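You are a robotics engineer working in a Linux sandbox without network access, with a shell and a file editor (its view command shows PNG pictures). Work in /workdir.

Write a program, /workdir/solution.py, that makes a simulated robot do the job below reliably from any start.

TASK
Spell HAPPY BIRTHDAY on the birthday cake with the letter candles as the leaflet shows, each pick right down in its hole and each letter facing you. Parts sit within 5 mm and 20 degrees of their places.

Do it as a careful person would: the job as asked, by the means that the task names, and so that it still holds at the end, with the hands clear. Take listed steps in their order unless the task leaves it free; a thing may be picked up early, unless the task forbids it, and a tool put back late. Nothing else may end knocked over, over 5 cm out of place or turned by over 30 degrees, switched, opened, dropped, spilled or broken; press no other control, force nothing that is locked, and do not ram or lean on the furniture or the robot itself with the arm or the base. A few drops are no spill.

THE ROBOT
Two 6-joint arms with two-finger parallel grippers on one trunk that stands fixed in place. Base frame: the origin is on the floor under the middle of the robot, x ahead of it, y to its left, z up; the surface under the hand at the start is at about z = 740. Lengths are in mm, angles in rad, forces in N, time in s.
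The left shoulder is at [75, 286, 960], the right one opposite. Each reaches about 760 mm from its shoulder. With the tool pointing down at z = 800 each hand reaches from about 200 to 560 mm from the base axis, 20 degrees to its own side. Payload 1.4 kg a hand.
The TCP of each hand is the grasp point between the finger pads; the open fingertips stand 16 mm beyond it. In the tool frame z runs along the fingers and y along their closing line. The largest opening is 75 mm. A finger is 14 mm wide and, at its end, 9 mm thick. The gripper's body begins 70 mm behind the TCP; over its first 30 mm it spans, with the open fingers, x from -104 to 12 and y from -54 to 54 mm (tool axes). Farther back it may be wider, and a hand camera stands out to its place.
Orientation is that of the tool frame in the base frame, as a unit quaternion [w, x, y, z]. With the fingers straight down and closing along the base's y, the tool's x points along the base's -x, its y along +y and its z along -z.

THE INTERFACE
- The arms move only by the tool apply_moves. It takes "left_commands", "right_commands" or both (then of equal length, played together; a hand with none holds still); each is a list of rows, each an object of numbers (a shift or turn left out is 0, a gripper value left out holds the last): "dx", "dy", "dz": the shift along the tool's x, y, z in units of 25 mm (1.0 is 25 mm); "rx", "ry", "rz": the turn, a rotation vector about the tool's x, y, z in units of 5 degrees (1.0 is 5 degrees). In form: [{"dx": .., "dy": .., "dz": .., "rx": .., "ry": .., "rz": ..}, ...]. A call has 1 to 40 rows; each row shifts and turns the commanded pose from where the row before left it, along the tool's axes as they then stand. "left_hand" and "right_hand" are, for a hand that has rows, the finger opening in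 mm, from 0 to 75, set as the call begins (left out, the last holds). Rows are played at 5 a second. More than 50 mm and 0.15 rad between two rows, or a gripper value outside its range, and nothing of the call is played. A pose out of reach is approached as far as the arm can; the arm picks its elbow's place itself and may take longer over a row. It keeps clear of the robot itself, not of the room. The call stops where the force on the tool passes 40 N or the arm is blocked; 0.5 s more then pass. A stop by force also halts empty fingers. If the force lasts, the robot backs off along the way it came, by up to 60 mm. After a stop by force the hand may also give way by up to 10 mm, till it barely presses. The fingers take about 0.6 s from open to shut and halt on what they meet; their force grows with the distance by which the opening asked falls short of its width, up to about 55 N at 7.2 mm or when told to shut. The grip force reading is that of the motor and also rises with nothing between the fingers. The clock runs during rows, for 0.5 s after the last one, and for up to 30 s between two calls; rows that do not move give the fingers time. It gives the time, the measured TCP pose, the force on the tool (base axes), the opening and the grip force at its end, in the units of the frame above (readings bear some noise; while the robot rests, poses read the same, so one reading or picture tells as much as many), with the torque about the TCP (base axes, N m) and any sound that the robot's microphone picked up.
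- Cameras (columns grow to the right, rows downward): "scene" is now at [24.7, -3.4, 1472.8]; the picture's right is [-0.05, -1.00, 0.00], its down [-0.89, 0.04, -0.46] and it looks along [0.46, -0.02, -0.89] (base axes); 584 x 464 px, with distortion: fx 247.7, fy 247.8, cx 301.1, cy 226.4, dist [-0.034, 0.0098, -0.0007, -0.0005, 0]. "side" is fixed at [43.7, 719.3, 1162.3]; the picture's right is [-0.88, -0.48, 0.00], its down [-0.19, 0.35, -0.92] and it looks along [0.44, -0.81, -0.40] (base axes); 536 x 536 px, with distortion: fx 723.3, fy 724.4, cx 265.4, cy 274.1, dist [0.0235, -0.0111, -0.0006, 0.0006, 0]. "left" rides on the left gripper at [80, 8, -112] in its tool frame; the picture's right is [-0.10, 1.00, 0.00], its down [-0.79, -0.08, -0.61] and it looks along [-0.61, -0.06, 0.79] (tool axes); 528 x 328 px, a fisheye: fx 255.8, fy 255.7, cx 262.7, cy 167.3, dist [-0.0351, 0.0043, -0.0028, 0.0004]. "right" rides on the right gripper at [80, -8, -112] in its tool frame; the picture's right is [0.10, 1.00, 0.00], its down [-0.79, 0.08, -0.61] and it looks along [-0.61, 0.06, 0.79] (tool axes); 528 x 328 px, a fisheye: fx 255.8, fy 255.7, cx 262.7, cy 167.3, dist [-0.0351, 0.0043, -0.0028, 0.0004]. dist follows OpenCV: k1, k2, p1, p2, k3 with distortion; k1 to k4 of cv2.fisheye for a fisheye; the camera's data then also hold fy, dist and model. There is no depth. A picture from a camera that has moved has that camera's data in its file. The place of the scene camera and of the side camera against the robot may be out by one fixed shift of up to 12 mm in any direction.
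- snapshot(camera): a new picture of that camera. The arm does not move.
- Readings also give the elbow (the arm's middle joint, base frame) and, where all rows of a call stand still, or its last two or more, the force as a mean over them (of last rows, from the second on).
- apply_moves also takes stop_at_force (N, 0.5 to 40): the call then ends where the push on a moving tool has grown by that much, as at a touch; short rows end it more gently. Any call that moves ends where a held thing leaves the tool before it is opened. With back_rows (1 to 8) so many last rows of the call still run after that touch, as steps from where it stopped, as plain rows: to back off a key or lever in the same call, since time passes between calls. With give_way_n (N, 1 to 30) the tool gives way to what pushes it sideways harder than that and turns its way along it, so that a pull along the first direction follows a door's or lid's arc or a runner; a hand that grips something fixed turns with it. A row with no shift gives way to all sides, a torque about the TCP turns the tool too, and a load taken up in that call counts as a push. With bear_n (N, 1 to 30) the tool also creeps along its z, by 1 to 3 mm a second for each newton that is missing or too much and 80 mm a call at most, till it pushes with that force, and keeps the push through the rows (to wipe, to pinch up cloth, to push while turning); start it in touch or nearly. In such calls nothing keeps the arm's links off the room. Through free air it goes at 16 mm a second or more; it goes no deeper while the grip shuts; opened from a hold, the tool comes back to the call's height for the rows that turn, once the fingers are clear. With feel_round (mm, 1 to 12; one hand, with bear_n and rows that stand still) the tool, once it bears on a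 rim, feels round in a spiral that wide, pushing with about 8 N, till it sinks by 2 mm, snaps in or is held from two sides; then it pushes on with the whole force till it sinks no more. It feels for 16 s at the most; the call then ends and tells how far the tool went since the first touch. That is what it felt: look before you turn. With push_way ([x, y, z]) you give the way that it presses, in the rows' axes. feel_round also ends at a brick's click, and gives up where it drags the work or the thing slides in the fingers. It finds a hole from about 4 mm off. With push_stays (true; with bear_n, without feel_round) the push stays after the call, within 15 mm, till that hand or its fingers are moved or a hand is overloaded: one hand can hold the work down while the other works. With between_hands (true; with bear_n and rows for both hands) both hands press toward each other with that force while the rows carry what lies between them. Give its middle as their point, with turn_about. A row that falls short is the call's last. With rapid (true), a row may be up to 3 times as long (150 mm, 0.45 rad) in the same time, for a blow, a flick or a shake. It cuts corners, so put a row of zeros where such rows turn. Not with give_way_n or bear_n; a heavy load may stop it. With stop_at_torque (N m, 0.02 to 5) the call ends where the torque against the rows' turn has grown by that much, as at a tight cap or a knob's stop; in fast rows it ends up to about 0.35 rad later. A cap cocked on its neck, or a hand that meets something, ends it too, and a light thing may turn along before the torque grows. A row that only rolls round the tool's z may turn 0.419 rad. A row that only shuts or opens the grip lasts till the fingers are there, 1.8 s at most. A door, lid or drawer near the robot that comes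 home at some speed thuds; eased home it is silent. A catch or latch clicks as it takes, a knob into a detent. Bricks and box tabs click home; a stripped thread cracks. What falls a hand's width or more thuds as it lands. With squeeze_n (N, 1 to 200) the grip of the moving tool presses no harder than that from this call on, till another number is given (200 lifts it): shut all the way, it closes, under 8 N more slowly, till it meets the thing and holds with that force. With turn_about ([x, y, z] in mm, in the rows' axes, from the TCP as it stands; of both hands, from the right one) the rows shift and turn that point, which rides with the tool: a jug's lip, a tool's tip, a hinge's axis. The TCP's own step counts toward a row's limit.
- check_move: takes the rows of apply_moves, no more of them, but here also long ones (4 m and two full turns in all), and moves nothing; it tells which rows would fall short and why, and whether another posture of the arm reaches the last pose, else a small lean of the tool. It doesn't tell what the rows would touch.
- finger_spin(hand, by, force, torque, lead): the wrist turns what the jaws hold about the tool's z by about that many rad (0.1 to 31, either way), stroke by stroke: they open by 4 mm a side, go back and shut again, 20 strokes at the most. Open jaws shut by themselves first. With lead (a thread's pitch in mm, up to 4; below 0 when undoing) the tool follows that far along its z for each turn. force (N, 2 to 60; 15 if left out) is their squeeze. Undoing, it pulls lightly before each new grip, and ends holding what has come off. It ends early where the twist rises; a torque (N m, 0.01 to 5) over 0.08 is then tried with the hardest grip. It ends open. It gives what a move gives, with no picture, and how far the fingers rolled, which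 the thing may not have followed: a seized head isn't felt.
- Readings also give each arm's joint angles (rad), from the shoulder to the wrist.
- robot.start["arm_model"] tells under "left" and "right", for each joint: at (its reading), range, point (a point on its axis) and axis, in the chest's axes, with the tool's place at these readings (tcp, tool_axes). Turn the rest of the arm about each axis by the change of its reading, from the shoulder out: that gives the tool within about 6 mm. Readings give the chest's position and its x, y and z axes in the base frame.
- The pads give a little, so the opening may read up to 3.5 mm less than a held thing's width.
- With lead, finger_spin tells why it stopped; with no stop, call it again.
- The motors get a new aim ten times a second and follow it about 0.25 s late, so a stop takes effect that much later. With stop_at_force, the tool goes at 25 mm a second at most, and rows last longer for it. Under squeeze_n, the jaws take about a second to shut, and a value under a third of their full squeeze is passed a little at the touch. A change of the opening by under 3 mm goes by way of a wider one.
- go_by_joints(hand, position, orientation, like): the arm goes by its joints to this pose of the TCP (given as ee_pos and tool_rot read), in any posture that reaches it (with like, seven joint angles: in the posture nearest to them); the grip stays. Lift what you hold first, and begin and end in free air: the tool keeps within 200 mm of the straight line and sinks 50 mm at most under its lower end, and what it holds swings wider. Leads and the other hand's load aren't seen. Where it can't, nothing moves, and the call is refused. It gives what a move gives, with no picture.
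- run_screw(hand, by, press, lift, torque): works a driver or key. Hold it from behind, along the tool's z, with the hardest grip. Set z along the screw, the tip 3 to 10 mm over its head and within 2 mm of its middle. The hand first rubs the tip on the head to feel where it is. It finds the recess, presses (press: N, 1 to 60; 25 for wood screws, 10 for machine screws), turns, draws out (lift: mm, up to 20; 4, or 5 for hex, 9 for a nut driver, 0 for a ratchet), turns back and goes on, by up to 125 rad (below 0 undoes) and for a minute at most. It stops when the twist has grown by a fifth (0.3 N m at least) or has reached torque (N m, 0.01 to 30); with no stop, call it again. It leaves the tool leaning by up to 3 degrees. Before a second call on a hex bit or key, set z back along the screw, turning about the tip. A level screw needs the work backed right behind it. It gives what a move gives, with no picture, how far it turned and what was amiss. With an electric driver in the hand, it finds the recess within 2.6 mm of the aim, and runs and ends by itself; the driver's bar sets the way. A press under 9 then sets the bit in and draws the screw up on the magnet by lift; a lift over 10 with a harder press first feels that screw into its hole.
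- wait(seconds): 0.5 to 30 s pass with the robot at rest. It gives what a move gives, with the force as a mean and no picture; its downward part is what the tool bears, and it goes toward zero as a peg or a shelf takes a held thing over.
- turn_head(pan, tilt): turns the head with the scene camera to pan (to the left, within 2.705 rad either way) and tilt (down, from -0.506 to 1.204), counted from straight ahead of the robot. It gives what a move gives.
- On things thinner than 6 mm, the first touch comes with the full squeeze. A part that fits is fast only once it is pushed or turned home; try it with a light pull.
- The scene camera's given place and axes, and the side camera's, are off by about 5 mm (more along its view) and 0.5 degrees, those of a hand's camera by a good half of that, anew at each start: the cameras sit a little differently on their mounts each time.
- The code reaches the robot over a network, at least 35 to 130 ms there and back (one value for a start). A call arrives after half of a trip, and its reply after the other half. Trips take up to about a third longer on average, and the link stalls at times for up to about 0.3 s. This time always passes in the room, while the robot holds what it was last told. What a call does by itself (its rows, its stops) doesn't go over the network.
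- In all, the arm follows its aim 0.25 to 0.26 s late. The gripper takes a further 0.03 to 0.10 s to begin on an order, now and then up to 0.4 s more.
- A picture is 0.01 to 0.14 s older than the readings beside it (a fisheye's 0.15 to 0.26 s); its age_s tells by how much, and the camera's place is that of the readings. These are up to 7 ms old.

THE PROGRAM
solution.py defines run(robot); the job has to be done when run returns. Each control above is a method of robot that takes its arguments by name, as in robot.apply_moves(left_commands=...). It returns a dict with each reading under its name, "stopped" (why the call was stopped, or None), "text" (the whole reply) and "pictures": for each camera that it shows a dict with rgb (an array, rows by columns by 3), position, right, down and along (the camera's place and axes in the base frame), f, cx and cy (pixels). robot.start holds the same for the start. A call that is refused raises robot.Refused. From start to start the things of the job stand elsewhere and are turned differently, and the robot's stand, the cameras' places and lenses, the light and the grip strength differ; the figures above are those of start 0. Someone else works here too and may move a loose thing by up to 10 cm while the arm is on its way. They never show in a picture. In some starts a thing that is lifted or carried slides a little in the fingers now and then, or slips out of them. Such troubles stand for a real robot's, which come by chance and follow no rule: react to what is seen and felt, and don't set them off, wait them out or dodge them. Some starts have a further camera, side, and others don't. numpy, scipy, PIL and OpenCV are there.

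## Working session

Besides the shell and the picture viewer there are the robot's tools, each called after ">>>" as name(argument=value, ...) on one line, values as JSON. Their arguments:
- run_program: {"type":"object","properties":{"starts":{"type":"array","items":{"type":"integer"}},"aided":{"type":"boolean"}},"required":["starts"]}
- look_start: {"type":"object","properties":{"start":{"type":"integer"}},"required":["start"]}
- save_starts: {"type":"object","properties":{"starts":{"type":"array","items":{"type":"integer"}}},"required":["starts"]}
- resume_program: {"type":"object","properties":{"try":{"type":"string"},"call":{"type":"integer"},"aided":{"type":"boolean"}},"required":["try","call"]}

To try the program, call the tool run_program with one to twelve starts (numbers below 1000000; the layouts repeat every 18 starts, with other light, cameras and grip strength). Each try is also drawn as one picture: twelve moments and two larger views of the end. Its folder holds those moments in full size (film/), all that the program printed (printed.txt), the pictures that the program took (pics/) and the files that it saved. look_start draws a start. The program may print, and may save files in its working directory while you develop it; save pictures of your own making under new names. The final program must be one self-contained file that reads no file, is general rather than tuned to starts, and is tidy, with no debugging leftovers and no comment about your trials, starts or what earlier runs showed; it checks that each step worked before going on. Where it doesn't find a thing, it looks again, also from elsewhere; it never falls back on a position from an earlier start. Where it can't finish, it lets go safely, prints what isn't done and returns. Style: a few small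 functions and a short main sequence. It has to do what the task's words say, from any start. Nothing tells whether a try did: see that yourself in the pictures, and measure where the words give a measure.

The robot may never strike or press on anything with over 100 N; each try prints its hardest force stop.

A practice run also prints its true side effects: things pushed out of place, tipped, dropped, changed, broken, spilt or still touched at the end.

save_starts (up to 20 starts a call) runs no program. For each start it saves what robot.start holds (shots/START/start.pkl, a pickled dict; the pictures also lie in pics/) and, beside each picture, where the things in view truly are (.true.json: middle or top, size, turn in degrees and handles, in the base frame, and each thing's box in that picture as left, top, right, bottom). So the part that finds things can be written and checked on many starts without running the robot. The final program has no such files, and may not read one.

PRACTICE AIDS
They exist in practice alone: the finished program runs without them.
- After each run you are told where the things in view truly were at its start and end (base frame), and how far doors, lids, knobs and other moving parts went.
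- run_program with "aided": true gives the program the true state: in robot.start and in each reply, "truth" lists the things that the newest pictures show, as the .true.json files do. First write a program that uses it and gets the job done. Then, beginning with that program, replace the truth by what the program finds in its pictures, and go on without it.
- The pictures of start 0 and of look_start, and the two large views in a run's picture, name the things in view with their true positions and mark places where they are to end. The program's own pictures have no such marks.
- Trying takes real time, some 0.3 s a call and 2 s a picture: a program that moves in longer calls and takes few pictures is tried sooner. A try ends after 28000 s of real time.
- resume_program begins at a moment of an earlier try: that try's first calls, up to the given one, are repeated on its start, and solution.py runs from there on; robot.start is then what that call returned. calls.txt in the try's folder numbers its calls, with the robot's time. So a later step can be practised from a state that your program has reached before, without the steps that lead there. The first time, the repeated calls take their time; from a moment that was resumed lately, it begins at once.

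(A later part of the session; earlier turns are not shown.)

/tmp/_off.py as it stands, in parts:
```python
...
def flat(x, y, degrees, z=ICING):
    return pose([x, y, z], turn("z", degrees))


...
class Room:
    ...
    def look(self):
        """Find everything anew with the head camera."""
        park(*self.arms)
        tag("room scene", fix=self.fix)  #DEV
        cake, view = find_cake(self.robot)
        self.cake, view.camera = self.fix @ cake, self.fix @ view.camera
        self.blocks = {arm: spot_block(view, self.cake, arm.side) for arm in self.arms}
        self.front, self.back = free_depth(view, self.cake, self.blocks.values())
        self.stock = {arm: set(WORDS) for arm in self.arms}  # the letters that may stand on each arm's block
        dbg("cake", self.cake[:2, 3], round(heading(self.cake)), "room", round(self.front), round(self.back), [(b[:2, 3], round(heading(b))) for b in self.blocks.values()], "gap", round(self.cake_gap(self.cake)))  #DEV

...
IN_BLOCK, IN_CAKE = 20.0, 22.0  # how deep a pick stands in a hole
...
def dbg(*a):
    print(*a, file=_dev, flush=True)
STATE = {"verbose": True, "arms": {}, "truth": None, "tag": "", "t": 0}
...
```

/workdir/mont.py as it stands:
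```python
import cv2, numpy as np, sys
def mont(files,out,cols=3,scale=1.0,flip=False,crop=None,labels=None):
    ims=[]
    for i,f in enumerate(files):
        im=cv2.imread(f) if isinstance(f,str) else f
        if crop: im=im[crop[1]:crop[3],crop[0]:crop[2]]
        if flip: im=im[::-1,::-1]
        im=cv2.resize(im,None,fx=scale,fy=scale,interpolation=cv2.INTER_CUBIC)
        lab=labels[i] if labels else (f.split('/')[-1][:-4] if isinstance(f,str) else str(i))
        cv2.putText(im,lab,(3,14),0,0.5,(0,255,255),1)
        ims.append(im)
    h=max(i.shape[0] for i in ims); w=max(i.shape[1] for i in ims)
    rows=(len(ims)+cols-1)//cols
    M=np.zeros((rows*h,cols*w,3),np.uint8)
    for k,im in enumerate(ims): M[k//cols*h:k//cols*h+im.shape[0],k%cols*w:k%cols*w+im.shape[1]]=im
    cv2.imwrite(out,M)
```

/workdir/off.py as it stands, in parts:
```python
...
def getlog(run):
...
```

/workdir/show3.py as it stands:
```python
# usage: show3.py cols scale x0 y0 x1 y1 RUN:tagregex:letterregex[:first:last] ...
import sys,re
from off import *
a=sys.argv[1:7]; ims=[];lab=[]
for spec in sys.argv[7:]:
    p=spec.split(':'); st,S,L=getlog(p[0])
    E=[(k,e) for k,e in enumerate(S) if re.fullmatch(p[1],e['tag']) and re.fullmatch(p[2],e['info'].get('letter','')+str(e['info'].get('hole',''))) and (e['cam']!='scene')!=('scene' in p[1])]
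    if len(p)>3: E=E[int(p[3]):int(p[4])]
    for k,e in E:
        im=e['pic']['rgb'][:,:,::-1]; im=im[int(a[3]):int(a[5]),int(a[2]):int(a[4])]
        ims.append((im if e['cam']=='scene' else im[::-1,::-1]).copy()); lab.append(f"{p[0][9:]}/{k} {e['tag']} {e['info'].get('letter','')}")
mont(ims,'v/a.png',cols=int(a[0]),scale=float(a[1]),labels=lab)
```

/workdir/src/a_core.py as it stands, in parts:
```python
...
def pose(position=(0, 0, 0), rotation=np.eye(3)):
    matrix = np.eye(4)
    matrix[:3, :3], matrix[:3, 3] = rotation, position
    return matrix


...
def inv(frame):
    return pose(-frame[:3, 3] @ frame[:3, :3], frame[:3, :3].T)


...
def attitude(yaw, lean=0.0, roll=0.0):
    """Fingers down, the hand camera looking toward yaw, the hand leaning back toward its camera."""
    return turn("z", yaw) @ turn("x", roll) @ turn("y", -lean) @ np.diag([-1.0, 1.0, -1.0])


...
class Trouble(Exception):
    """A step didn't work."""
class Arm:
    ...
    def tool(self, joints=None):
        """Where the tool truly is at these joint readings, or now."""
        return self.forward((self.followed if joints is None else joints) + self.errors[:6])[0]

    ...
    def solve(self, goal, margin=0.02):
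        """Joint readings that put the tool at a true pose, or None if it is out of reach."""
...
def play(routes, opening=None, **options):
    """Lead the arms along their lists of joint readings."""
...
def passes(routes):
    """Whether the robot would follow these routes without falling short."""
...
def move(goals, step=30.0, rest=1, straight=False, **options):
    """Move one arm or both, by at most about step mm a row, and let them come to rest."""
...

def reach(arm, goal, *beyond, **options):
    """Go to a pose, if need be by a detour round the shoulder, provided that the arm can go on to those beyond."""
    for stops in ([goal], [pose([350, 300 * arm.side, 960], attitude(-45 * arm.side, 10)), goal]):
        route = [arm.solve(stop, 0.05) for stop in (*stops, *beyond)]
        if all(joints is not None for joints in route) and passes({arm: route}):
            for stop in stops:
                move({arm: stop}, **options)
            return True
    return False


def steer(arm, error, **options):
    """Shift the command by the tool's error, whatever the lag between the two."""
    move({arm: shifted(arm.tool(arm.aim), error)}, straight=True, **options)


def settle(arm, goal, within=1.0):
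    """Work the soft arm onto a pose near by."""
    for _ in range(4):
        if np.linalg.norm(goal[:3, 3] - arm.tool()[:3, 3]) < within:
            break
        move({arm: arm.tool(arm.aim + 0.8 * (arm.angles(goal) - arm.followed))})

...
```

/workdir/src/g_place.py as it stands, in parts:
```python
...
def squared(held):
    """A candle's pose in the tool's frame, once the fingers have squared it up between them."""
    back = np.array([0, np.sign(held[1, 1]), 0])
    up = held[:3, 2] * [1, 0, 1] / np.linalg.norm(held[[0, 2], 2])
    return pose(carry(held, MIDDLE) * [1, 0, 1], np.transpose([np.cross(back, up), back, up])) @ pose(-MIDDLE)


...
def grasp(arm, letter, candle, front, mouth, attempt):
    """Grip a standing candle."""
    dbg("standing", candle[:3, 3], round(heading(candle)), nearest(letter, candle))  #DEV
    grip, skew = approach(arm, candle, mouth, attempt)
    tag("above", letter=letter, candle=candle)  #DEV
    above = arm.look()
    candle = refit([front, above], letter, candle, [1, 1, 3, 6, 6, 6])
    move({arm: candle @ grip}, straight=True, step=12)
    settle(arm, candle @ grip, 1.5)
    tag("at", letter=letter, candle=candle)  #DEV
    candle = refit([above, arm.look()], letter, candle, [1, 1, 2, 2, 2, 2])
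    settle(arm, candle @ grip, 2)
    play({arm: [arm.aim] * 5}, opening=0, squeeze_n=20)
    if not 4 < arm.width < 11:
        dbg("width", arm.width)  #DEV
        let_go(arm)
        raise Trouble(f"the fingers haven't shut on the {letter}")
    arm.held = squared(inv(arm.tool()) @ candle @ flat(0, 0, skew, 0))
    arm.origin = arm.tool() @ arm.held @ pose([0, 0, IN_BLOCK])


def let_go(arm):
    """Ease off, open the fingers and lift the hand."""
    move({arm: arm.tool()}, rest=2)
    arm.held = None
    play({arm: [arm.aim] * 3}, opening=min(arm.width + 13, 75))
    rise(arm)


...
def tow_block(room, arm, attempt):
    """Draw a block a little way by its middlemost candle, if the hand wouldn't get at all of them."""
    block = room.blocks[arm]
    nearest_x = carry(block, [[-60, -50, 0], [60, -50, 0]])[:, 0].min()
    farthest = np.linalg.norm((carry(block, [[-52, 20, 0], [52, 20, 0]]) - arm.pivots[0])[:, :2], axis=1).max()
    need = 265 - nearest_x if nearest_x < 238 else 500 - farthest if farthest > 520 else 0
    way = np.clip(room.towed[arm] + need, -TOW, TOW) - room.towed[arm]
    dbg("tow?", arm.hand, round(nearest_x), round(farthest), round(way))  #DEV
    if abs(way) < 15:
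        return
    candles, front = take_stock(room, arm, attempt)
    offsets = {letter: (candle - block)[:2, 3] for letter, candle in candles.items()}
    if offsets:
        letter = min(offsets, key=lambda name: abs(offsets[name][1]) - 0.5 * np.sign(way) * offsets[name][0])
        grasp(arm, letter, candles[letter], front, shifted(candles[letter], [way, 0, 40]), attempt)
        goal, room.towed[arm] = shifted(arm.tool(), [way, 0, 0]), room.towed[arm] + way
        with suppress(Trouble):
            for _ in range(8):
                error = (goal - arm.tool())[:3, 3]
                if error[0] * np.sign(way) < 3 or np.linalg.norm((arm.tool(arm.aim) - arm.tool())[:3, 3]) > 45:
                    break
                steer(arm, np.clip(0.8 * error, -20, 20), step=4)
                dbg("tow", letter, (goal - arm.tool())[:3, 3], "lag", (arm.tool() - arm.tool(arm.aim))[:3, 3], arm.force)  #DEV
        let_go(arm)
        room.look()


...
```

>>> run_program(starts=[51,60,34,38,45,47,49,62], aided=true)

```text
start 51: the program ran to its end; ended at 907 s after 615 calls; force stops 0; side effects: none; picture: runs/020_start51/film.png
truly, at the start (base frame, mm): birthday cake middle [338.0, 78.0, 785.0], turned -171.0 degrees; red letter candle middle [339.0, -286.0, 779.0], turned -61.0 degrees; yellow letter candle middle [277.0, 314.0, 779.0], turned -78.0 degrees; blue letter candle middle [336.0, 380.0, 779.0], turned -78.0 degrees; blue letter candle middle [388.0, -227.0, 779.0], turned -61.0 degrees; green letter candle middle [267.0, 365.0, 779.0], turned -78.0 degrees; orange letter candle middle [347.0, 329.0, 779.0], turned -78.0 degrees; purple letter candle middle [389.0, -375.0, 779.0], turned -61.0 degrees; teal letter candle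 middle [256.0, 416.0, 779.0], turned -78.0 degrees; pink letter candle middle [438.0, -319.0, 779.0], turned -61.0 degrees; red letter candle middle [325.0, 430.0, 779.0], turned -78.0 degrees; brown letter candle middle [314.0, -239.0, 779.0], turned -61.0 degrees; yellow letter candle middle [412.0, -273.0, 779.0], turned -61.0 degrees; green letter candle middle [364.0, -330.0, 779.0], turned -61.0 degrees; pale candle block middle [316.0, 375.0, 755.0], turned -78.0 degrees; candle leaflet middle [617.0, 84.0, 873.0], turned -92.0 degrees
truly, at the end (base frame, mm): birthday cake middle [411.0, 7.0, 785.0], turned -92.0 degrees; red letter candle middle [380.0, -6.0, 807.0], turned -94.0 degrees; yellow letter candle middle [438.0, 33.0, 807.0], turned -92.0 degrees; blue letter candle middle [438.0, 6.0, 807.0], turned -92.0 degrees; blue letter candle middle [437.0, -20.0, 807.0], turned -92.0 degrees; green letter candle middle [435.0, -46.0, 807.0], turned -92.0 degrees; orange letter candle middle [385.0, 101.0, 807.0], turned -92.0 degrees; purple letter candle middle [383.0, 74.0, 807.0], turned -93.0 degrees; teal letter candle middle [382.0, 48.0, 807.0], turned -92.0 degrees; pink letter candle middle [382.0, 22.0, 807.0], turned -92.0 degrees; red letter candle middle [439.0, 59.0, 807.0], turned -92.0 degrees; brown letter candle middle [380.0, -31.0, 807.0], turned -92.0 degrees; yellow letter candle middle [379.0, -58.0, 807.0], turned -92.0 degrees; green letter candle middle [378.0, -84.0, 807.0], turned -92.0 degrees; pale candle block middle [316.0, 375.0, 755.0], turned -78.0 degrees; dark candle block middle [396.0, -283.0, 755.0], turned -61.0 degrees
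The cake reads HAPPY BIRTHDAY.

start 60: the program ran to its end; ended at 1052 s after 794 calls; force stops 0; side effects: none; picture: runs/020_start60/film.png
truly, at the start (base frame, mm): birthday cake middle [321.0, 20.0, 785.0], turned 164.0 degrees; red letter candle middle [284.0, -211.0, 779.0], turned -108.0 degrees; yellow letter candle middle [228.0, 222.0, 779.0], turned -66.0 degrees; blue letter candle middle [271.0, 299.0, 779.0], turned -66.0 degrees; blue letter candle middle [359.0, -207.0, 779.0], turned -108.0 degrees; green letter candle middle [207.0, 270.0, 779.0], turned -66.0 degrees; orange letter candle middle [293.0, 252.0, 779.0], turned -66.0 degrees; purple letter candle middle [251.0, -308.0, 779.0], turned -108.0 degrees; teal letter candle middle [186.0, 317.0, 779.0], turned -66.0 degrees; pink letter candle middle [326.0, -306.0, 779.0], turned -108.0 degrees; red letter candle middle [249.0, 346.0, 779.0], turned -66.0 degrees; brown letter candle middle [301.0, -160.0, 779.0], turned -108.0 degrees; yellow letter candle middle [342.0, -256.0, 779.0], turned -108.0 degrees; green letter candle middle [268.0, -259.0, 779.0], turned -108.0 degrees; dark candle block middle [324.0, -251.0, 755.0], turned -108.0 degrees; pale candle block middle [253.0, 290.0, 755.0], turned -66.0 degrees
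truly, at the end (base frame, mm): birthday cake middle [416.0, 23.0, 785.0], turned -92.0 degrees; red letter candle middle [387.0, 10.0, 807.0], turned -92.0 degrees; yellow letter candle middle [443.0, 48.0, 807.0], turned -93.0 degrees; blue letter candle middle [443.0, 23.0, 807.0], turned -92.0 degrees; blue letter candle middle [443.0, -3.0, 807.0], turned -93.0 degrees; green letter candle middle [442.0, -30.0, 807.0], turned -92.0 degrees; orange letter candle middle [389.0, 118.0, 807.0], turned -92.0 degrees; purple letter candle middle [389.0, 91.0, 807.0], turned -92.0 degrees; teal letter candle middle [387.0, 65.0, 807.0], turned -92.0 degrees; pink letter candle middle [387.0, 38.0, 807.0], turned -92.0 degrees; red letter candle middle [444.0, 76.0, 807.0], turned -92.0 degrees; brown letter candle middle [385.0, -15.0, 807.0], turned -92.0 degrees; yellow letter candle middle [384.0, -41.0, 807.0], turned -92.0 degrees; green letter candle middle [383.0, -68.0, 807.0], turned -92.0 degrees; pale candle block middle [294.0, 290.0, 755.0], turned -64.0 degrees; dark candle block middle [323.0, -251.0, 755.0], turned -109.0 degrees
1 A a move was cut short (out of reach)
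2 P the left hand can't reach the candle
The cake reads HAPPY BIRTHDAY.

start 34: the program ran to its end; ended at 539 s after 325 calls; force stops 1, the hardest at 40 N; side effects: none; picture: runs/020_start34/film.png
truly, at the start (base frame, mm): birthday cake middle [398.0, -52.0, 785.0], turned -83.0 degrees; red letter candle middle [371.0, -319.0, 779.0], turned -94.0 degrees; yellow letter candle middle [342.0, 255.0, 779.0], turned -88.0 degrees; blue letter candle middle [410.0, 309.0, 779.0], turned -88.0 degrees; blue letter candle middle [443.0, -296.0, 779.0], turned -94.0 degrees; green letter candle middle [340.0, 307.0, 779.0], turned -88.0 degrees; orange letter candle middle [413.0, 257.0, 779.0], turned -88.0 degrees; purple letter candle middle [364.0, -422.0, 779.0], turned -94.0 degrees; teal letter candle middle [339.0, 359.0, 779.0], turned -88.0 degrees; pink letter candle middle [436.0, -400.0, 779.0], turned -94.0 degrees; red letter candle middle [408.0, 361.0, 779.0], turned -88.0 degrees; brown letter candle middle [375.0, -266.0, 779.0], turned -94.0 degrees; yellow letter candle middle [439.0, -348.0, 779.0], turned -94.0 degrees; green letter candle middle [367.0, -370.0, 779.0], turned -94.0 degrees; dark candle block middle [420.0, -348.0, 755.0], turned -94.0 degrees; pale candle block middle [391.0, 308.0, 755.0], turned -88.0 degrees
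truly, at the end (base frame, mm): birthday cake middle [397.0, 20.0, 785.0], turned -89.0 degrees; red letter candle middle [371.0, -319.0, 779.0], turned -94.0 degrees; yellow letter candle middle [423.0, 48.0, 807.0], turned -89.0 degrees; blue letter candle middle [271.0, 452.0, 744.0], turned 136.0 degrees; blue letter candle middle [424.0, 22.0, 807.0], turned -89.0 degrees; green letter candle middle [342.0, 307.0, 779.0], turned -88.0 degrees; orange letter candle middle [414.0, 258.0, 779.0], turned -88.0 degrees; purple letter candle middle [364.0, -421.0, 779.0], turned -94.0 degrees; teal letter candle middle [341.0, 359.0, 779.0], turned -88.0 degrees; pink letter candle middle [436.0, -400.0, 779.0], turned -94.0 degrees; red letter candle middle [422.0, 75.0, 807.0], turned -89.0 degrees; brown letter candle middle [375.0, -266.0, 779.0], turned -94.0 degrees; yellow letter candle middle [439.0, -348.0, 779.0], turned -94.0 degrees; green letter candle middle [367.0, -370.0, 779.0], turned -94.0 degrees; dark candle block middle [420.0, -348.0, 755.0], turned -94.0 degrees; pale candle block middle [392.0, 308.0, 755.0], turned -88.0 degrees
2 P a move was cut short (stopped in row 1 (left hand): the force on the tool passed its limit
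3 P no P is to be seen
3 P no P is to be seen
3 P no P is to be seen
3 P no P is to be seen
3 P no P is to be seen
Stopped: no P is to be seen.
Not done: P in hole 4, Y in hole 5, B in hole 6, I in hole 7, R in hole 8, T in hole 9, H in hole 10, D in hole 11, A in hole 12, Y in hole 13

start 38: the program ran to its end; ended at 911 s after 632 calls; force stops 0; side effects: none; picture: runs/020_start38/film.png
truly, at the start (base frame, mm): birthday cake middle [471.0, 18.0, 785.0], turned 79.0 degrees; red letter candle middle [505.0, -304.0, 779.0], turned -88.0 degrees; yellow letter candle middle [452.0, 281.0, 779.0], turned -81.0 degrees; blue letter candle middle [514.0, 344.0, 779.0], turned -81.0 degrees; blue letter candle middle [574.0, -273.0, 779.0], turned -87.0 degrees; green letter candle middle [444.0, 332.0, 779.0], turned -81.0 degrees; orange letter candle middle [523.0, 292.0, 779.0], turned -81.0 degrees; purple letter candle middle [509.0, -406.0, 779.0], turned -88.0 degrees; teal letter candle middle [436.0, 384.0, 779.0], turned -81.0 degrees; pink letter candle middle [578.0, -377.0, 779.0], turned -88.0 degrees; red letter candle middle [505.0, 395.0, 779.0], turned -81.0 degrees; brown letter candle middle [503.0, -250.0, 779.0], turned -87.0 degrees; yellow letter candle middle [576.0, -325.0, 779.0], turned -88.0 degrees; green letter candle middle [507.0, -354.0, 779.0], turned -88.0 degrees; pale candle block middle [494.0, 340.0, 755.0], turned -81.0 degrees; dark candle block middle [556.0, -327.0, 755.0], turned -88.0 degrees
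truly, at the end (base frame, mm): birthday cake middle [396.0, -5.0, 785.0], turned -94.0 degrees; red letter candle middle [365.0, -17.0, 807.0], turned -94.0 degrees; yellow letter candle middle [424.0, 20.0, 807.0], turned -94.0 degrees; blue letter candle middle [423.0, -6.0, 807.0], turned -93.0 degrees; blue letter candle middle [421.0, -32.0, 807.0], turned -94.0 degrees; green letter candle middle [419.0, -60.0, 807.0], turned -94.0 degrees; orange letter candle middle [372.0, 90.0, 807.0], turned -94.0 degrees; purple letter candle middle [370.0, 64.0, 807.0], turned -94.0 degrees; teal letter candle middle [369.0, 37.0, 807.0], turned -94.0 degrees; pink letter candle middle [367.0, 11.0, 807.0], turned -93.0 degrees; red letter candle middle [427.0, 47.0, 807.0], turned -94.0 degrees; brown letter candle middle [364.0, -42.0, 807.0], turned -94.0 degrees; yellow letter candle middle [362.0, -68.0, 807.0], turned -94.0 degrees; green letter candle middle [360.0, -95.0, 807.0], turned -94.0 degrees; pale candle block middle [494.0, 340.0, 755.0], turned -81.0 degrees; dark candle block middle [529.0, -322.0, 755.0], turned -84.0 degrees
The cake reads HAPPY BIRTHDAY.

start 45: the program ran to its end; ended at 837 s after 580 calls; force stops 0; side effects: none; picture: runs/020_start45/film.png
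truly, at the start (base frame, mm): birthday cake middle [406.0, 114.0, 785.0], turned -137.0 degrees; red letter candle middle [417.0, -214.0, 779.0], turned -90.0 degrees; yellow letter candle middle [342.0, 369.0, 779.0], turned -89.0 degrees; blue letter candle middle [412.0, 422.0, 779.0], turned -89.0 degrees; blue letter candle middle [488.0, -186.0, 779.0], turned -90.0 degrees; green letter candle middle [341.0, 421.0, 779.0], turned -89.0 degrees; orange letter candle middle [414.0, 370.0, 779.0], turned -89.0 degrees; purple letter candle middle [418.0, -316.0, 779.0], turned -90.0 degrees; teal letter candle middle [341.0, 473.0, 779.0], turned -89.0 degrees; pink letter candle middle [488.0, -290.0, 779.0], turned -90.0 degrees; red letter candle middle [410.0, 474.0, 779.0], turned -89.0 degrees; brown letter candle middle [418.0, -160.0, 779.0], turned -90.0 degrees; yellow letter candle middle [487.0, -238.0, 779.0], turned -90.0 degrees; green letter candle middle [417.0, -264.0, 779.0], turned -90.0 degrees; dark candle block middle [468.0, -239.0, 755.0], turned -90.0 degrees; pale candle block middle [392.0, 421.0, 755.0], turned -89.0 degrees
truly, at the end (base frame, mm): birthday cake middle [398.0, 53.0, 785.0], turned -93.0 degrees; red letter candle middle [367.0, 40.0, 807.0], turned -93.0 degrees; yellow letter candle middle [427.0, 77.0, 807.0], turned -93.0 degrees; blue letter candle middle [425.0, 52.0, 807.0], turned -93.0 degrees; blue letter candle middle [423.0, 26.0, 807.0], turned -93.0 degrees; green letter candle middle [423.0, -3.0, 807.0], turned -93.0 degrees; orange letter candle middle [374.0, 148.0, 807.0], turned -93.0 degrees; purple letter candle middle [372.0, 121.0, 807.0], turned -93.0 degrees; teal letter candle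 middle [371.0, 95.0, 807.0], turned -94.0 degrees; pink letter candle middle [369.0, 68.0, 807.0], turned -93.0 degrees; red letter candle middle [429.0, 103.0, 807.0], turned -93.0 degrees; brown letter candle middle [366.0, 15.0, 807.0], turned -93.0 degrees; yellow letter candle middle [365.0, -11.0, 807.0], turned -93.0 degrees; green letter candle middle [362.0, -38.0, 807.0], turned -93.0 degrees; pale candle block middle [392.0, 421.0, 755.0], turned -89.0 degrees; dark candle block middle [468.0, -239.0, 755.0], turned -90.0 degrees
The cake reads HAPPY BIRTHDAY.

start 47: the program ran to its end; ended at 991 s after 633 calls; force stops 0; side effects: none; picture: runs/020_start47/film.png
truly, at the start (base frame, mm): birthday cake middle [504.0, 31.0, 785.0], turned -173.0 degrees; red letter candle middle [527.0, -240.0, 779.0], turned -112.0 degrees; yellow letter candle middle [455.0, 302.0, 779.0], turned -104.0 degrees; blue letter candle middle [536.0, 335.0, 779.0], turned -104.0 degrees; blue letter candle middle [602.0, -242.0, 779.0], turned -112.0 degrees; green letter candle middle [468.0, 352.0, 779.0], turned -104.0 degrees; orange letter candle middle [524.0, 285.0, 779.0], turned -104.0 degrees; purple letter candle middle [487.0, -335.0, 779.0], turned -112.0 degrees; teal letter candle middle [481.0, 403.0, 779.0], turned -104.0 degrees; pink letter candle middle [562.0, -338.0, 779.0], turned -112.0 degrees; red letter candle middle [548.0, 386.0, 779.0], turned -104.0 degrees; brown letter candle middle [548.0, -191.0, 779.0], turned -112.0 degrees; yellow letter candle middle [582.0, -290.0, 779.0], turned -112.0 degrees; green letter candle middle [507.0, -287.0, 779.0], turned -112.0 degrees; pale candle block middle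 [517.0, 339.0, 755.0], turned -104.0 degrees; dark candle block middle [564.0, -283.0, 755.0], turned -112.0 degrees
truly, at the end (base frame, mm): birthday cake middle [408.0, -3.0, 785.0], turned -91.0 degrees; red letter candle middle [378.0, -17.0, 807.0], turned -92.0 degrees; yellow letter candle middle [435.0, 23.0, 807.0], turned -91.0 degrees; blue letter candle middle [435.0, -3.0, 807.0], turned -91.0 degrees; blue letter candle middle [434.0, -30.0, 807.0], turned -91.0 degrees; green letter candle middle [433.0, -58.0, 807.0], turned -91.0 degrees; orange letter candle middle [380.0, 91.0, 807.0], turned -91.0 degrees; purple letter candle middle [380.0, 64.0, 807.0], turned -91.0 degrees; teal letter candle middle [379.0, 38.0, 807.0], turned -91.0 degrees; pink letter candle middle [379.0, 11.0, 807.0], turned -91.0 degrees; red letter candle middle [436.0, 50.0, 807.0], turned -91.0 degrees; brown letter candle middle [378.0, -42.0, 807.0], turned -91.0 degrees; yellow letter candle middle [377.0, -68.0, 807.0], turned -91.0 degrees; green letter candle middle [376.0, -96.0, 807.0], turned -91.0 degrees; pale candle block middle [516.0, 339.0, 755.0], turned -104.0 degrees; dark candle block middle [535.0, -284.0, 755.0], turned -114.0 degrees
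The cake reads HAPPY BIRTHDAY.

start 49: the program ran to its end; ended at 917 s after 595 calls; force stops 0; side effects: none; picture: runs/020_start49/film.png
truly, at the start (base frame, mm): birthday cake middle [346.0, 74.0, 785.0], turned 161.0 degrees; red letter candle middle [365.0, -311.0, 779.0], turned -53.0 degrees; yellow letter candle middle [240.0, 349.0, 779.0], turned -107.0 degrees; blue letter candle middle [323.0, 378.0, 779.0], turned -107.0 degrees; blue letter candle middle [405.0, -246.0, 779.0], turned -53.0 degrees; green letter candle middle [256.0, 398.0, 779.0], turned -107.0 degrees; orange letter candle middle [308.0, 328.0, 779.0], turned -107.0 degrees; purple letter candle middle [427.0, -393.0, 779.0], turned -53.0 degrees; teal letter candle middle [272.0, 448.0, 779.0], turned -107.0 degrees; pink letter candle middle [467.0, -330.0, 779.0], turned -53.0 degrees; red letter candle middle [338.0, 427.0, 779.0], turned -107.0 degrees; brown letter candle middle [334.0, -268.0, 779.0], turned -53.0 degrees; yellow letter candle middle [436.0, -288.0, 779.0], turned -53.0 degrees; green letter candle middle [396.0, -351.0, 779.0], turned -53.0 degrees; pale candle block middle [304.0, 383.0, 755.0], turned -107.0 degrees; candle leaflet middle [642.0, 90.0, 873.0], turned -92.0 degrees
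truly, at the end (base frame, mm): birthday cake middle [379.0, 5.0, 785.0], turned -94.0 degrees; red letter candle middle [349.0, -8.0, 807.0], turned -94.0 degrees; yellow letter candle middle [407.0, 30.0, 807.0], turned -94.0 degrees; blue letter candle middle [406.0, 4.0, 807.0], turned -94.0 degrees; blue letter candle middle [405.0, -23.0, 807.0], turned -94.0 degrees; green letter candle middle [403.0, -51.0, 807.0], turned -94.0 degrees; orange letter candle middle [356.0, 100.0, 807.0], turned -94.0 degrees; purple letter candle middle [354.0, 73.0, 807.0], turned -94.0 degrees; teal letter candle middle [352.0, 47.0, 807.0], turned -93.0 degrees; pink letter candle middle [351.0, 21.0, 807.0], turned -94.0 degrees; red letter candle middle [410.0, 57.0, 807.0], turned -94.0 degrees; brown letter candle middle [347.0, -32.0, 807.0], turned -94.0 degrees; yellow letter candle middle [345.0, -60.0, 807.0], turned -94.0 degrees; green letter candle middle [343.0, -85.0, 807.0], turned -95.0 degrees; pale candle block middle [304.0, 383.0, 755.0], turned -107.0 degrees; dark candle block middle [420.0, -301.0, 755.0], turned -53.0 degrees
The cake reads HAPPY BIRTHDAY.

start 62: the program ran to its end; ended at 896 s after 603 calls; force stops 0; side effects: none; picture: runs/020_start62/film.png
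truly, at the start (base frame, mm): birthday cake middle [452.0, -38.0, 785.0], turned 85.0 degrees; red letter candle middle [465.0, -367.0, 779.0], turned -122.0 degrees; yellow letter candle middle [430.0, 249.0, 779.0], turned -66.0 degrees; blue letter candle middle [473.0, 326.0, 779.0], turned -66.0 degrees; blue letter candle middle [540.0, -381.0, 779.0], turned -122.0 degrees; green letter candle middle [409.0, 297.0, 779.0], turned -66.0 degrees; orange letter candle middle [495.0, 278.0, 779.0], turned -66.0 degrees; purple letter candle middle [411.0, -455.0, 779.0], turned -122.0 degrees; teal letter candle middle [388.0, 345.0, 779.0], turned -66.0 degrees; pink letter candle middle [484.0, -469.0, 779.0], turned -122.0 degrees; red letter candle middle [452.0, 373.0, 779.0], turned -66.0 degrees; brown letter candle middle [494.0, -322.0, 779.0], turned -122.0 degrees; yellow letter candle middle [512.0, -425.0, 779.0], turned -122.0 degrees; green letter candle middle [439.0, -410.0, 779.0], turned -122.0 degrees; pale candle block middle [455.0, 317.0, 755.0], turned -66.0 degrees; dark candle block middle [495.0, -415.0, 755.0], turned -122.0 degrees
truly, at the end (base frame, mm): birthday cake middle [368.0, 2.0, 785.0], turned -87.0 degrees; red letter candle middle [340.0, -13.0, 807.0], turned -87.0 degrees; yellow letter candle middle [394.0, 31.0, 807.0], turned -88.0 degrees; blue letter candle middle [395.0, 5.0, 807.0], turned -88.0 degrees; blue letter candle middle [396.0, -22.0, 807.0], turned -87.0 degrees; green letter candle middle [397.0, -48.0, 807.0], turned -88.0 degrees; orange letter candle middle [334.0, 95.0, 807.0], turned -88.0 degrees; purple letter candle middle [335.0, 68.0, 807.0], turned -87.0 degrees; teal letter candle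 middle [337.0, 42.0, 807.0], turned -87.0 degrees; pink letter candle middle [338.0, 15.0, 807.0], turned -87.0 degrees; red letter candle middle [393.0, 57.0, 807.0], turned -88.0 degrees; brown letter candle middle [340.0, -38.0, 807.0], turned -87.0 degrees; yellow letter candle middle [342.0, -64.0, 807.0], turned -88.0 degrees; green letter candle middle [342.0, -91.0, 807.0], turned -87.0 degrees; dark candle block middle [495.0, -415.0, 755.0], turned -122.0 degrees; pale candle block middle [455.0, 316.0, 755.0], turned -66.0 degrees
The cake reads HAPPY BIRTHDAY.
```

```bash
cd /workdir && awk '/===== 2 P/{f=1} /===== 3/{f=0} f' runs/020_start34/dev.txt | head -22 | cut -c1-420; python - <<'E'
from off import *
import numpy as np
np.set_printoptions(precision=2,suppress=True,linewidth=200)
st,S,L=getlog('020_start34')
M=[l for l in L if l[0]=='move' and l[1]=='left']
i=[k for k,l in enumerate(M) if any('stopped' in x for x in l[4])][0]
for l in M[i-7:i+5]: print(l[2],l[3]['tool'][:3,3].round(),l[3]['joints'],l[3]['width'],l[3]['force'])
E
python show3.py 5 1.1 110 0 420 260 '020_start34:survey|above|at|trouble|station:(P2?)?:4:14'; grep -A2 "TROUBLE" runs/020_start60/dev.txt | cut -c1-250 | head; grep -B3 -m1 "TROUBLE" runs/020_start60/dev.txt | cut -c1-450
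```

```text
===== 2 P 229.5
standing [410.5 302.1 747.6] -90 ([410.0, 309.0, 779.0], -88.0, 2)
grip 0 20 checks 0
fit above [412.4 300.7 745.8] -91 0.72
fit at [413.1 300.7 744.6] -91 0.79
    l 247.9 [415.9 302.7 797.6] err [0.4 1.6 2.3] [ 0.1 -0.7 -0.1] F [4.3 1.1 0.7] w 7.8 15.1 ['stopped in row 1 (left hand): the force on the tool passed its limit at 40 N (the readings are from after the stop); the commanded pose is now the measured one']
TROUBLE a move was cut short (stopped in row 1 (left hand): the force on the tool passed its limit at 40 N (the readings are from after the stop); the commanded pose is now the measured one) [(array([415.9, 302.7, 797.6]), 7.8), (array([ 231.7, -478.7,  978.2]), 0.2)]
[('birthd', [397.0, 20.0, 785.0], -89.0, 0), ('pale c', [392.0, 308.0, 755.0], -88.0, 0), ('dark c', [420.0, -348.0, 755.0], -94.0, 0)]
cake [393.5   9.2] -90 room 191 530 [(array([397.2, 302.4]), -90), (array([ 409.1, -357.3]), -93)] gap 50
    l 265.1 [342.    9.9 916.4] err [-1.2 -0.7 -1.3] [-0.3  0.2 -0.3] F [-0.5  2.1  0.3] w 74.8 0.1 ['heard: thud']
seated 2 0.0
seated 2 0.0
tow? left 347 361 0
tow? right 356 382 0
standing [ 430.1 -313.   749.2] -98 ([443.0, -296.0, 779.0], -94.0, 2)
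grip 0 20 checks 0
fit above [ 432.1 -310.5  747. ] -97 0.78
fit at [ 432.3 -308.2  746. ] -96 0.68
check 0.57 0.57
rings 8 [ 1.   0.1 -0.4] [-0.1 -0.1  0.1]
aisle tip [ 0.  -0.1 -1.7] w 7.6 ([406.0, 20.0, 851.0], -88.0, 2)
rings 10 [0.5 0.3 0.4] [-0.1 -0.1  0.1]
234.5 [333. 316. 885.] [-0.15 -0.12  2.32  0.59  1.31 -0.65] 75.2 [ 0.7 -0.7 -0.4]
239.2 [410. 305. 853.] [-0.09  0.39  1.84  0.95  1.19 -1.69] 30.1 [4.2 2.7 0.5]
240.3 [410. 305. 853.] [-0.09  0.39  1.84  0.95  1.19 -1.69] 27.0 [0.6 0.5 0.3]
242.9 [411. 304. 797.] [-0.07  0.5   1.93  0.73  1.22 -1.68] 25.8 [-0.5  0.4  0.1]
243.9 [412. 303. 797.] [-0.07  0.5   1.92  0.74  1.22 -1.68] 25.8 [-1.3 -0.8 -0.5]
244.9 [412. 303. 797.] [-0.07  0.5   1.92  0.74  1.22 -1.68] 25.8 [-1.3 -0.2  0.3]
246.2 [412. 302. 795.] [-0.07  0.52  1.91  0.75  1.22 -1.68] 25.8 [0.  0.2 0.1]
247.9 [416. 303. 798.] [-0.07  0.51  1.91  0.75  1.22 -1.68] 7.8 [4.3 1.1 0.7]
249.0 [415. 302. 796.] [-0.07  0.52  1.91  0.74  1.22 -1.68] 8.0 [0.2 0.1 0.9]
250.8 [413. 302. 825.] [-0.07  0.45  1.87  0.85  1.22 -1.68] 8.0 [-0.3 -0.3 -1.3]
252.3 [413. 302. 900.] [-0.07  0.35  1.7   1.13  1.22 -1.68] 8.0 [-0.1 -0.7 -1.8]
256.2 [233. 479. 978.] [-0.72  0.03  1.8   1.33  1.56 -0.74] 8.0 [2.2 2.2 0.5]
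TROUBLE a move was cut short (out of reach) [(array([234.6, 267.1, 897.5]), 47.0), (array([ 229.7, -479.2,  978.9]), 0.8)]
[('birthd', [416.0, 23.0, 785.0], -92.0, 0), ('pale c', [292.0, 290.0, 755.0], -64.0, 0), ('dark c', [324.0, -251.0, 755.0], -108.0, 0)]
cake [416.7  31.9] -91 room 199 514 [(array([290.4, 294.9]), -63), (array([ 333.6, -240.5]), -108)] gap 10
--
TROUBLE the left hand can't reach the candle [(array([223.4, 269. , 888.3]), 75.1), (array([ 229.6, -481. ,  978.4]), 75.0)]
[('birthd', [416.0, 23.0, 785.0], -92.0, 0), ('pale c', [293.0, 290.0, 755.0], -64.0, 0), ('dark c', [324.0, -251.0, 755.0], -108.0, 0)]
cake [416.7  31.9] -91 room 199 514 [(array([290.4, 294.9]), -63), (array([ 333.6, -240.5]), -108)] gap 10
===== 1 A 292.6
standing [270.3 231.9 748.8] -64 ([270.0, 222.0, 779.0], -64.0, 2)
    l 302.0 [234.6 267.1 897.5] err [-114.6  -32.9  -63.4] [ -3.4 -10.3  55.2] F [2.  0.3 1. ] w 47.0 0.1 ["left hand out of reach, approached as far as the arm can: row 3 (row 3: the arm would meet the robot's body; short by 13.0 mm and 0.105 rad)"]
TROUBLE a move was cut short (out of reach) [(array([234.6, 267.1, 897.5]), 47.0), (array([ 229.7, -479.2,  978.9]), 0.8)]
```

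View /workdir/v/a.png

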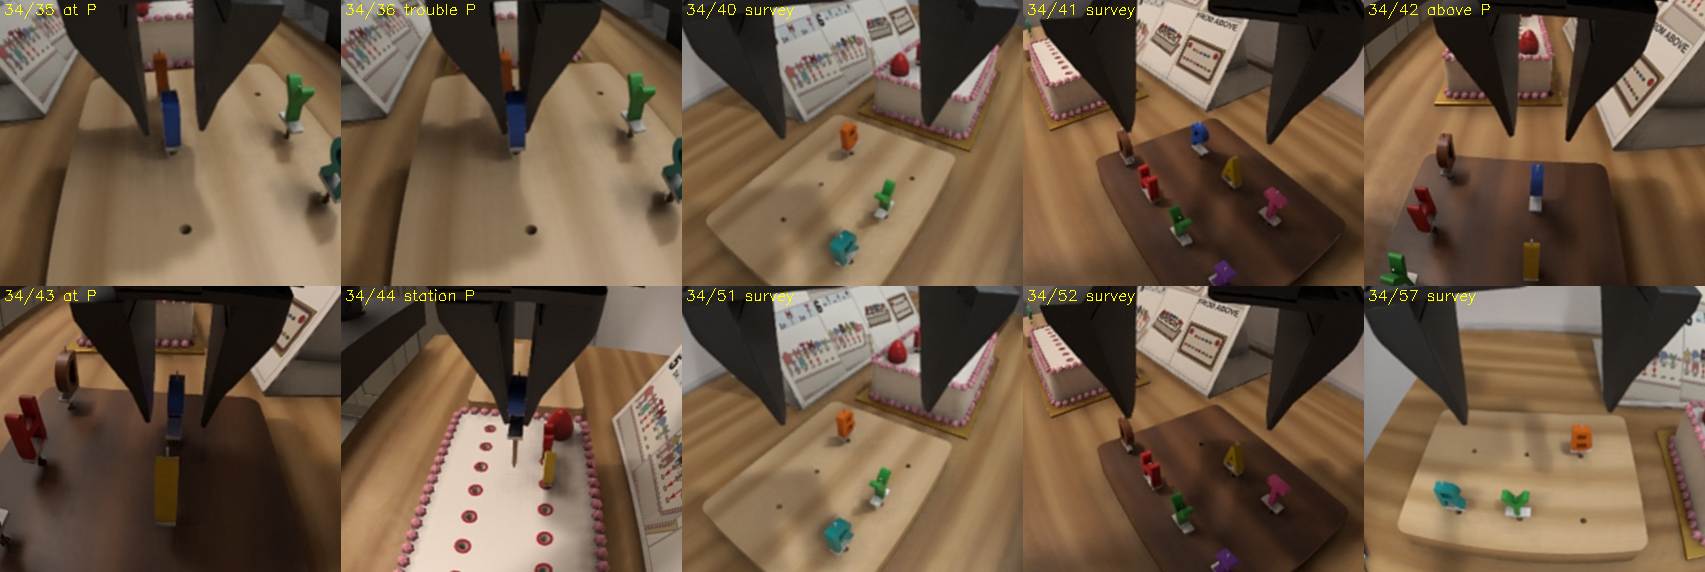

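```bash
cd /workdir && cat > an43.py <<'E'
# jumps of cake/blocks between pictures, and sounds
from off import *
import numpy as np
for run in sorted(os.path.basename(d) for p in sys.argv[1:] for d in glob.glob('runs/'+p+'*')):
    st,S,L=getlog(run); last={t['name']:t for t in st.get('truth') or []}; out=[]
    for k,e in enumerate(S):
        for t in e['truth'] or []:
            if 'letter' in t['name']: continue
            if t['name'] in last:
                d=np.linalg.norm(np.subtract(t['centre'],last[t['name']]['centre']))
                if d>6 and not (e['tag']=='room scene' and ('birth' in t['name'])): out.append(f"{t['name'][:5]} {d:.0f} t{e['t']:.0f} {e['tag']}")
            last[t['name']]=t
    snd=[(l[2],x) for l in L if l[0]=='move' for x in l[4] if 'heard' in x or 'left the' in x or 'slid' in x]
    if out or snd: print(run,out,snd)
E
python an43.py 011 012 018 019 020 | cut -c1-200; cat an19.py | head -30; python an19.py 020 | cut -c1-200 | head -20
```

```text
011_start0 ['birth 29 t112 turn'] []
011_start1 ['birth 107 t128 turn', 'birth 11 t190 turn', 'birth 9 t221 turn'] [(631.8, 'heard: thud'), (745.2, 'heard: thud')]
011_start12 ['birth 48 t10 calib', 'birth 60 t142 turn'] []
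011_start3 ['birth 58 t112 turn'] []
011_start4 ['birth 64 t118 turn', 'birth 29 t181 turn'] []
011_start5 ['birth 76 t120 turn', 'birth 11 t152 turn'] [(551.0, 'heard: thud')]
018_start41 ['dark  34 t246 room scene'] []
018_start42 ['pale  34 t158 room scene'] []
019_start24 ['pale  41 t159 room scene'] []
019_start35 ['pale  36 t151 room scene'] []
019_start41 ['dark  25 t160 room scene'] []
019_start46 ['dark  36 t156 room scene'] []
020_start34 [] [(265.1, 'heard: thud')]
020_start38 ['dark  25 t140 room scene'] []
020_start47 ['dark  28 t155 room scene'] []
020_start60 ['pale  39 t148 room scene'] []
from off import *
import numpy as np
g=loadall(); globals().update({k:v for k,v in g.items() if k[0]!='_'})
for run in sorted(os.path.basename(d) for d in glob.glob('runs/'+sys.argv[1]+'*')):
    st,S,L=getlog(run); rows=[]
    for e in S:
        if e['tag']=='station' and e['truth'] and e['cam']!='scene':
            a=e['arms'][e['cam']]; i=e['info']; c=a['tool']@i['held']
            ck=[t for t in e['truth'] if 'birthday' in t['name']]
            ts=[t for t in e['truth'] if COLOUR[i['letter']]+' letter' in t['name']]
            if not ck or not ts: rows.append((i['letter']+str(i['hole']),None)); continue
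            tc=flat(*ck[0]['centre'][:2],ck[0]['yaw']); t=max(ts,key=lambda t:t['centre'][2])
            true=carry(inv(tc),t['centre']); mod=carry(inv(i['cake'])@c,[0,0,29.5])
            rows.append((i['letter']+str(i['hole']),true-mod,t['tilt']))
    print(run,' '.join(f"{r[0]}:{r[1][0]:.0f},{r[1][2]:.0f},t{r[2]}" if r[1] is not None else r[0]+':?' for r in rows))
020_start34 H0:-0,3,t1 A1:-1,2,t2 P2:3,3,t2
020_start38 H0:-2,2,t1 A1:2,-1,t1 P2:2,1,t1 P3:2,4,t3 Y4:-1,0,t1 B5:3,1,t1 I6:-1,0,t2 R7:-1,1,t1 T8:3,3,t2 H9:-4,1,t2 D10:-0,3,t4 A11:-0,3,t3 Y12:1,1,t2
020_start45 H0:-0,3,t2 A1:3,-2,t1 P2:0,2,t1 P3:3,1,t2 Y4:1,-3,t1 B5:4,1,t1 I6:-0,1,t2 R7:-3,-0,t1 T8:0,2,t2 H9:-3,-2,t1 D10:-2,-1,t2 A11:2,0,t1 Y12:2,-1,t2
020_start47 H0:2,-0,t1 A1:1,-1,t1 P2:-2,-0,t2 P3:3,0,t4 Y4:1,-3,t3 B5:2,3,t1 I6:-0,-0,t3 R7:-4,-0,t1 T8:2,0,t4 H9:-2,-2,t1 D10:-0,-1,t2 A11:-0,-0,t2 Y12:-1,-1,t2
020_start49 H0:-1,3,t3 A1:-0,2,t1 P2:-2,1,t3 P3:2,6,t2 Y4:3,-1,t2 B5:2,3,t0 I6:-3,2,t2 R7:-1,2,t1 T8:1,4,t2 H9:-1,2,t1 D10:2,7,t2 A11:5,6,t0 Y12:1,1,t3
020_start51 H0:-1,2,t1 A1:1,1,t1 P2:-1,2,t1 P3:1,5,t2 Y4:2,-0,t0 B5:4,3,t1 I6:-3,3,t0 R7:-0,2,t2 T8:-0,6,t4 H9:-2,2,t1 D10:1,5,t1 A11:0,3,t3 Y12:0,3,t1
020_start60 H0:-2,2,t1 A1:1,3,t2 P2:0,2,t2 P3:-1,1,t2 Y4:-0,0,t1 B5:2,2,t1 I6:-2,1,t3 R7:-3,4,t2 T8:-3,1,t3 H9:-2,-1,t2 D10:-2,1,t2 A11:-0,1,t2 Y12:-1,1,t1
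020_start62 H0:-2,2,t0 A1:-2,2,t1 P2:-2,3,t2 P3:3,2,t3 Y4:-1,0,t1 B5:-1,5,t3 I6:-2,-3,t2 R7:-4,2,t2 T8:1,3,t3 H9:-3,-1,t1 D10:3,4,t3 A11:2,2,t2 Y12:-1,2,t3
```

```bash
cd /workdir && python - <<'E'
p='src/a_core.py'; s=open(p).read()
a=s.index('def reach('); b=s.index('def steer(')
s=s[:a]+'''def reach(arm, goal, *beyond, **options):
    """Go to a pose, if need be by a detour round the body, provided that the arm can go on to those beyond."""
    now = arm.tool(arm.aim)
    ahead = pose(np.maximum(now[:3, 3], [320, -np.inf, 940]), now[:3, :3])
    aside = pose([350, 300 * arm.side, 960], attitude(-45 * arm.side, 10))
    for stops in ([goal], [ahead, goal], [ahead, aside, goal]):
        route = [arm.solve(stop, 0.05) for stop in (*stops, *beyond)]
        if all(joints is not None for joints in route) and passes({arm: route}):
            for stop in stops:
                move({arm: stop}, **options)
            return True
    return False


def fingers(arm, opening, **options):
    """Open or shut the fingers, and go on if a jolt halts them."""
    for _ in range(3):
        with suppress(Trouble):
            return play({arm: [arm.aim] * 4}, opening, **options)


'''+s[b:]
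open(p,'w').write(s)

p='src/g_place.py'; s=open(p).read()
s=s.replace('''    play({arm: [arm.aim] * 5}, opening=0, squeeze_n=20)
    if not 4 < arm.width < 11:
        dbg("width", arm.width)  #DEV
        let_go(arm)
        raise Trouble(f"the fingers haven't shut on the {letter}")
    arm.held = squared(inv(arm.tool()) @ candle @ flat(0, 0, skew, 0))
    arm.origin = arm.tool() @ arm.held @ pose([0, 0, IN_BLOCK])
''','''    arm.held = squared(inv(arm.tool()) @ candle @ flat(0, 0, skew, 0))
    arm.origin = candle @ flat(0, 0, skew, IN_BLOCK)
    for squeeze in (7, 20):
        fingers(arm, 0, squeeze_n=squeeze)
        dbg("shut", squeeze, arm.width, STATE["t"], (inv(arm.origin) @ arm.tool() @ arm.held)[:3, 3])  #DEV
    if not 4 < arm.width < 11:
        let_go(arm)
        raise Trouble(f"the fingers haven't shut on the {letter}")
''')
s=s.replace('''    move({arm: arm.tool()}, rest=2)
    arm.held = None
    play({arm: [arm.aim] * 3}, opening=min(arm.width + 13, 75))
''','''    with suppress(Trouble):
        move({arm: arm.tool()}, rest=2)
    arm.held = None
    fingers(arm, min(arm.width + 13, 75))
''')
open(p,'w').write(s)
E
./build.sh exp9
```

```text
(no output)
```

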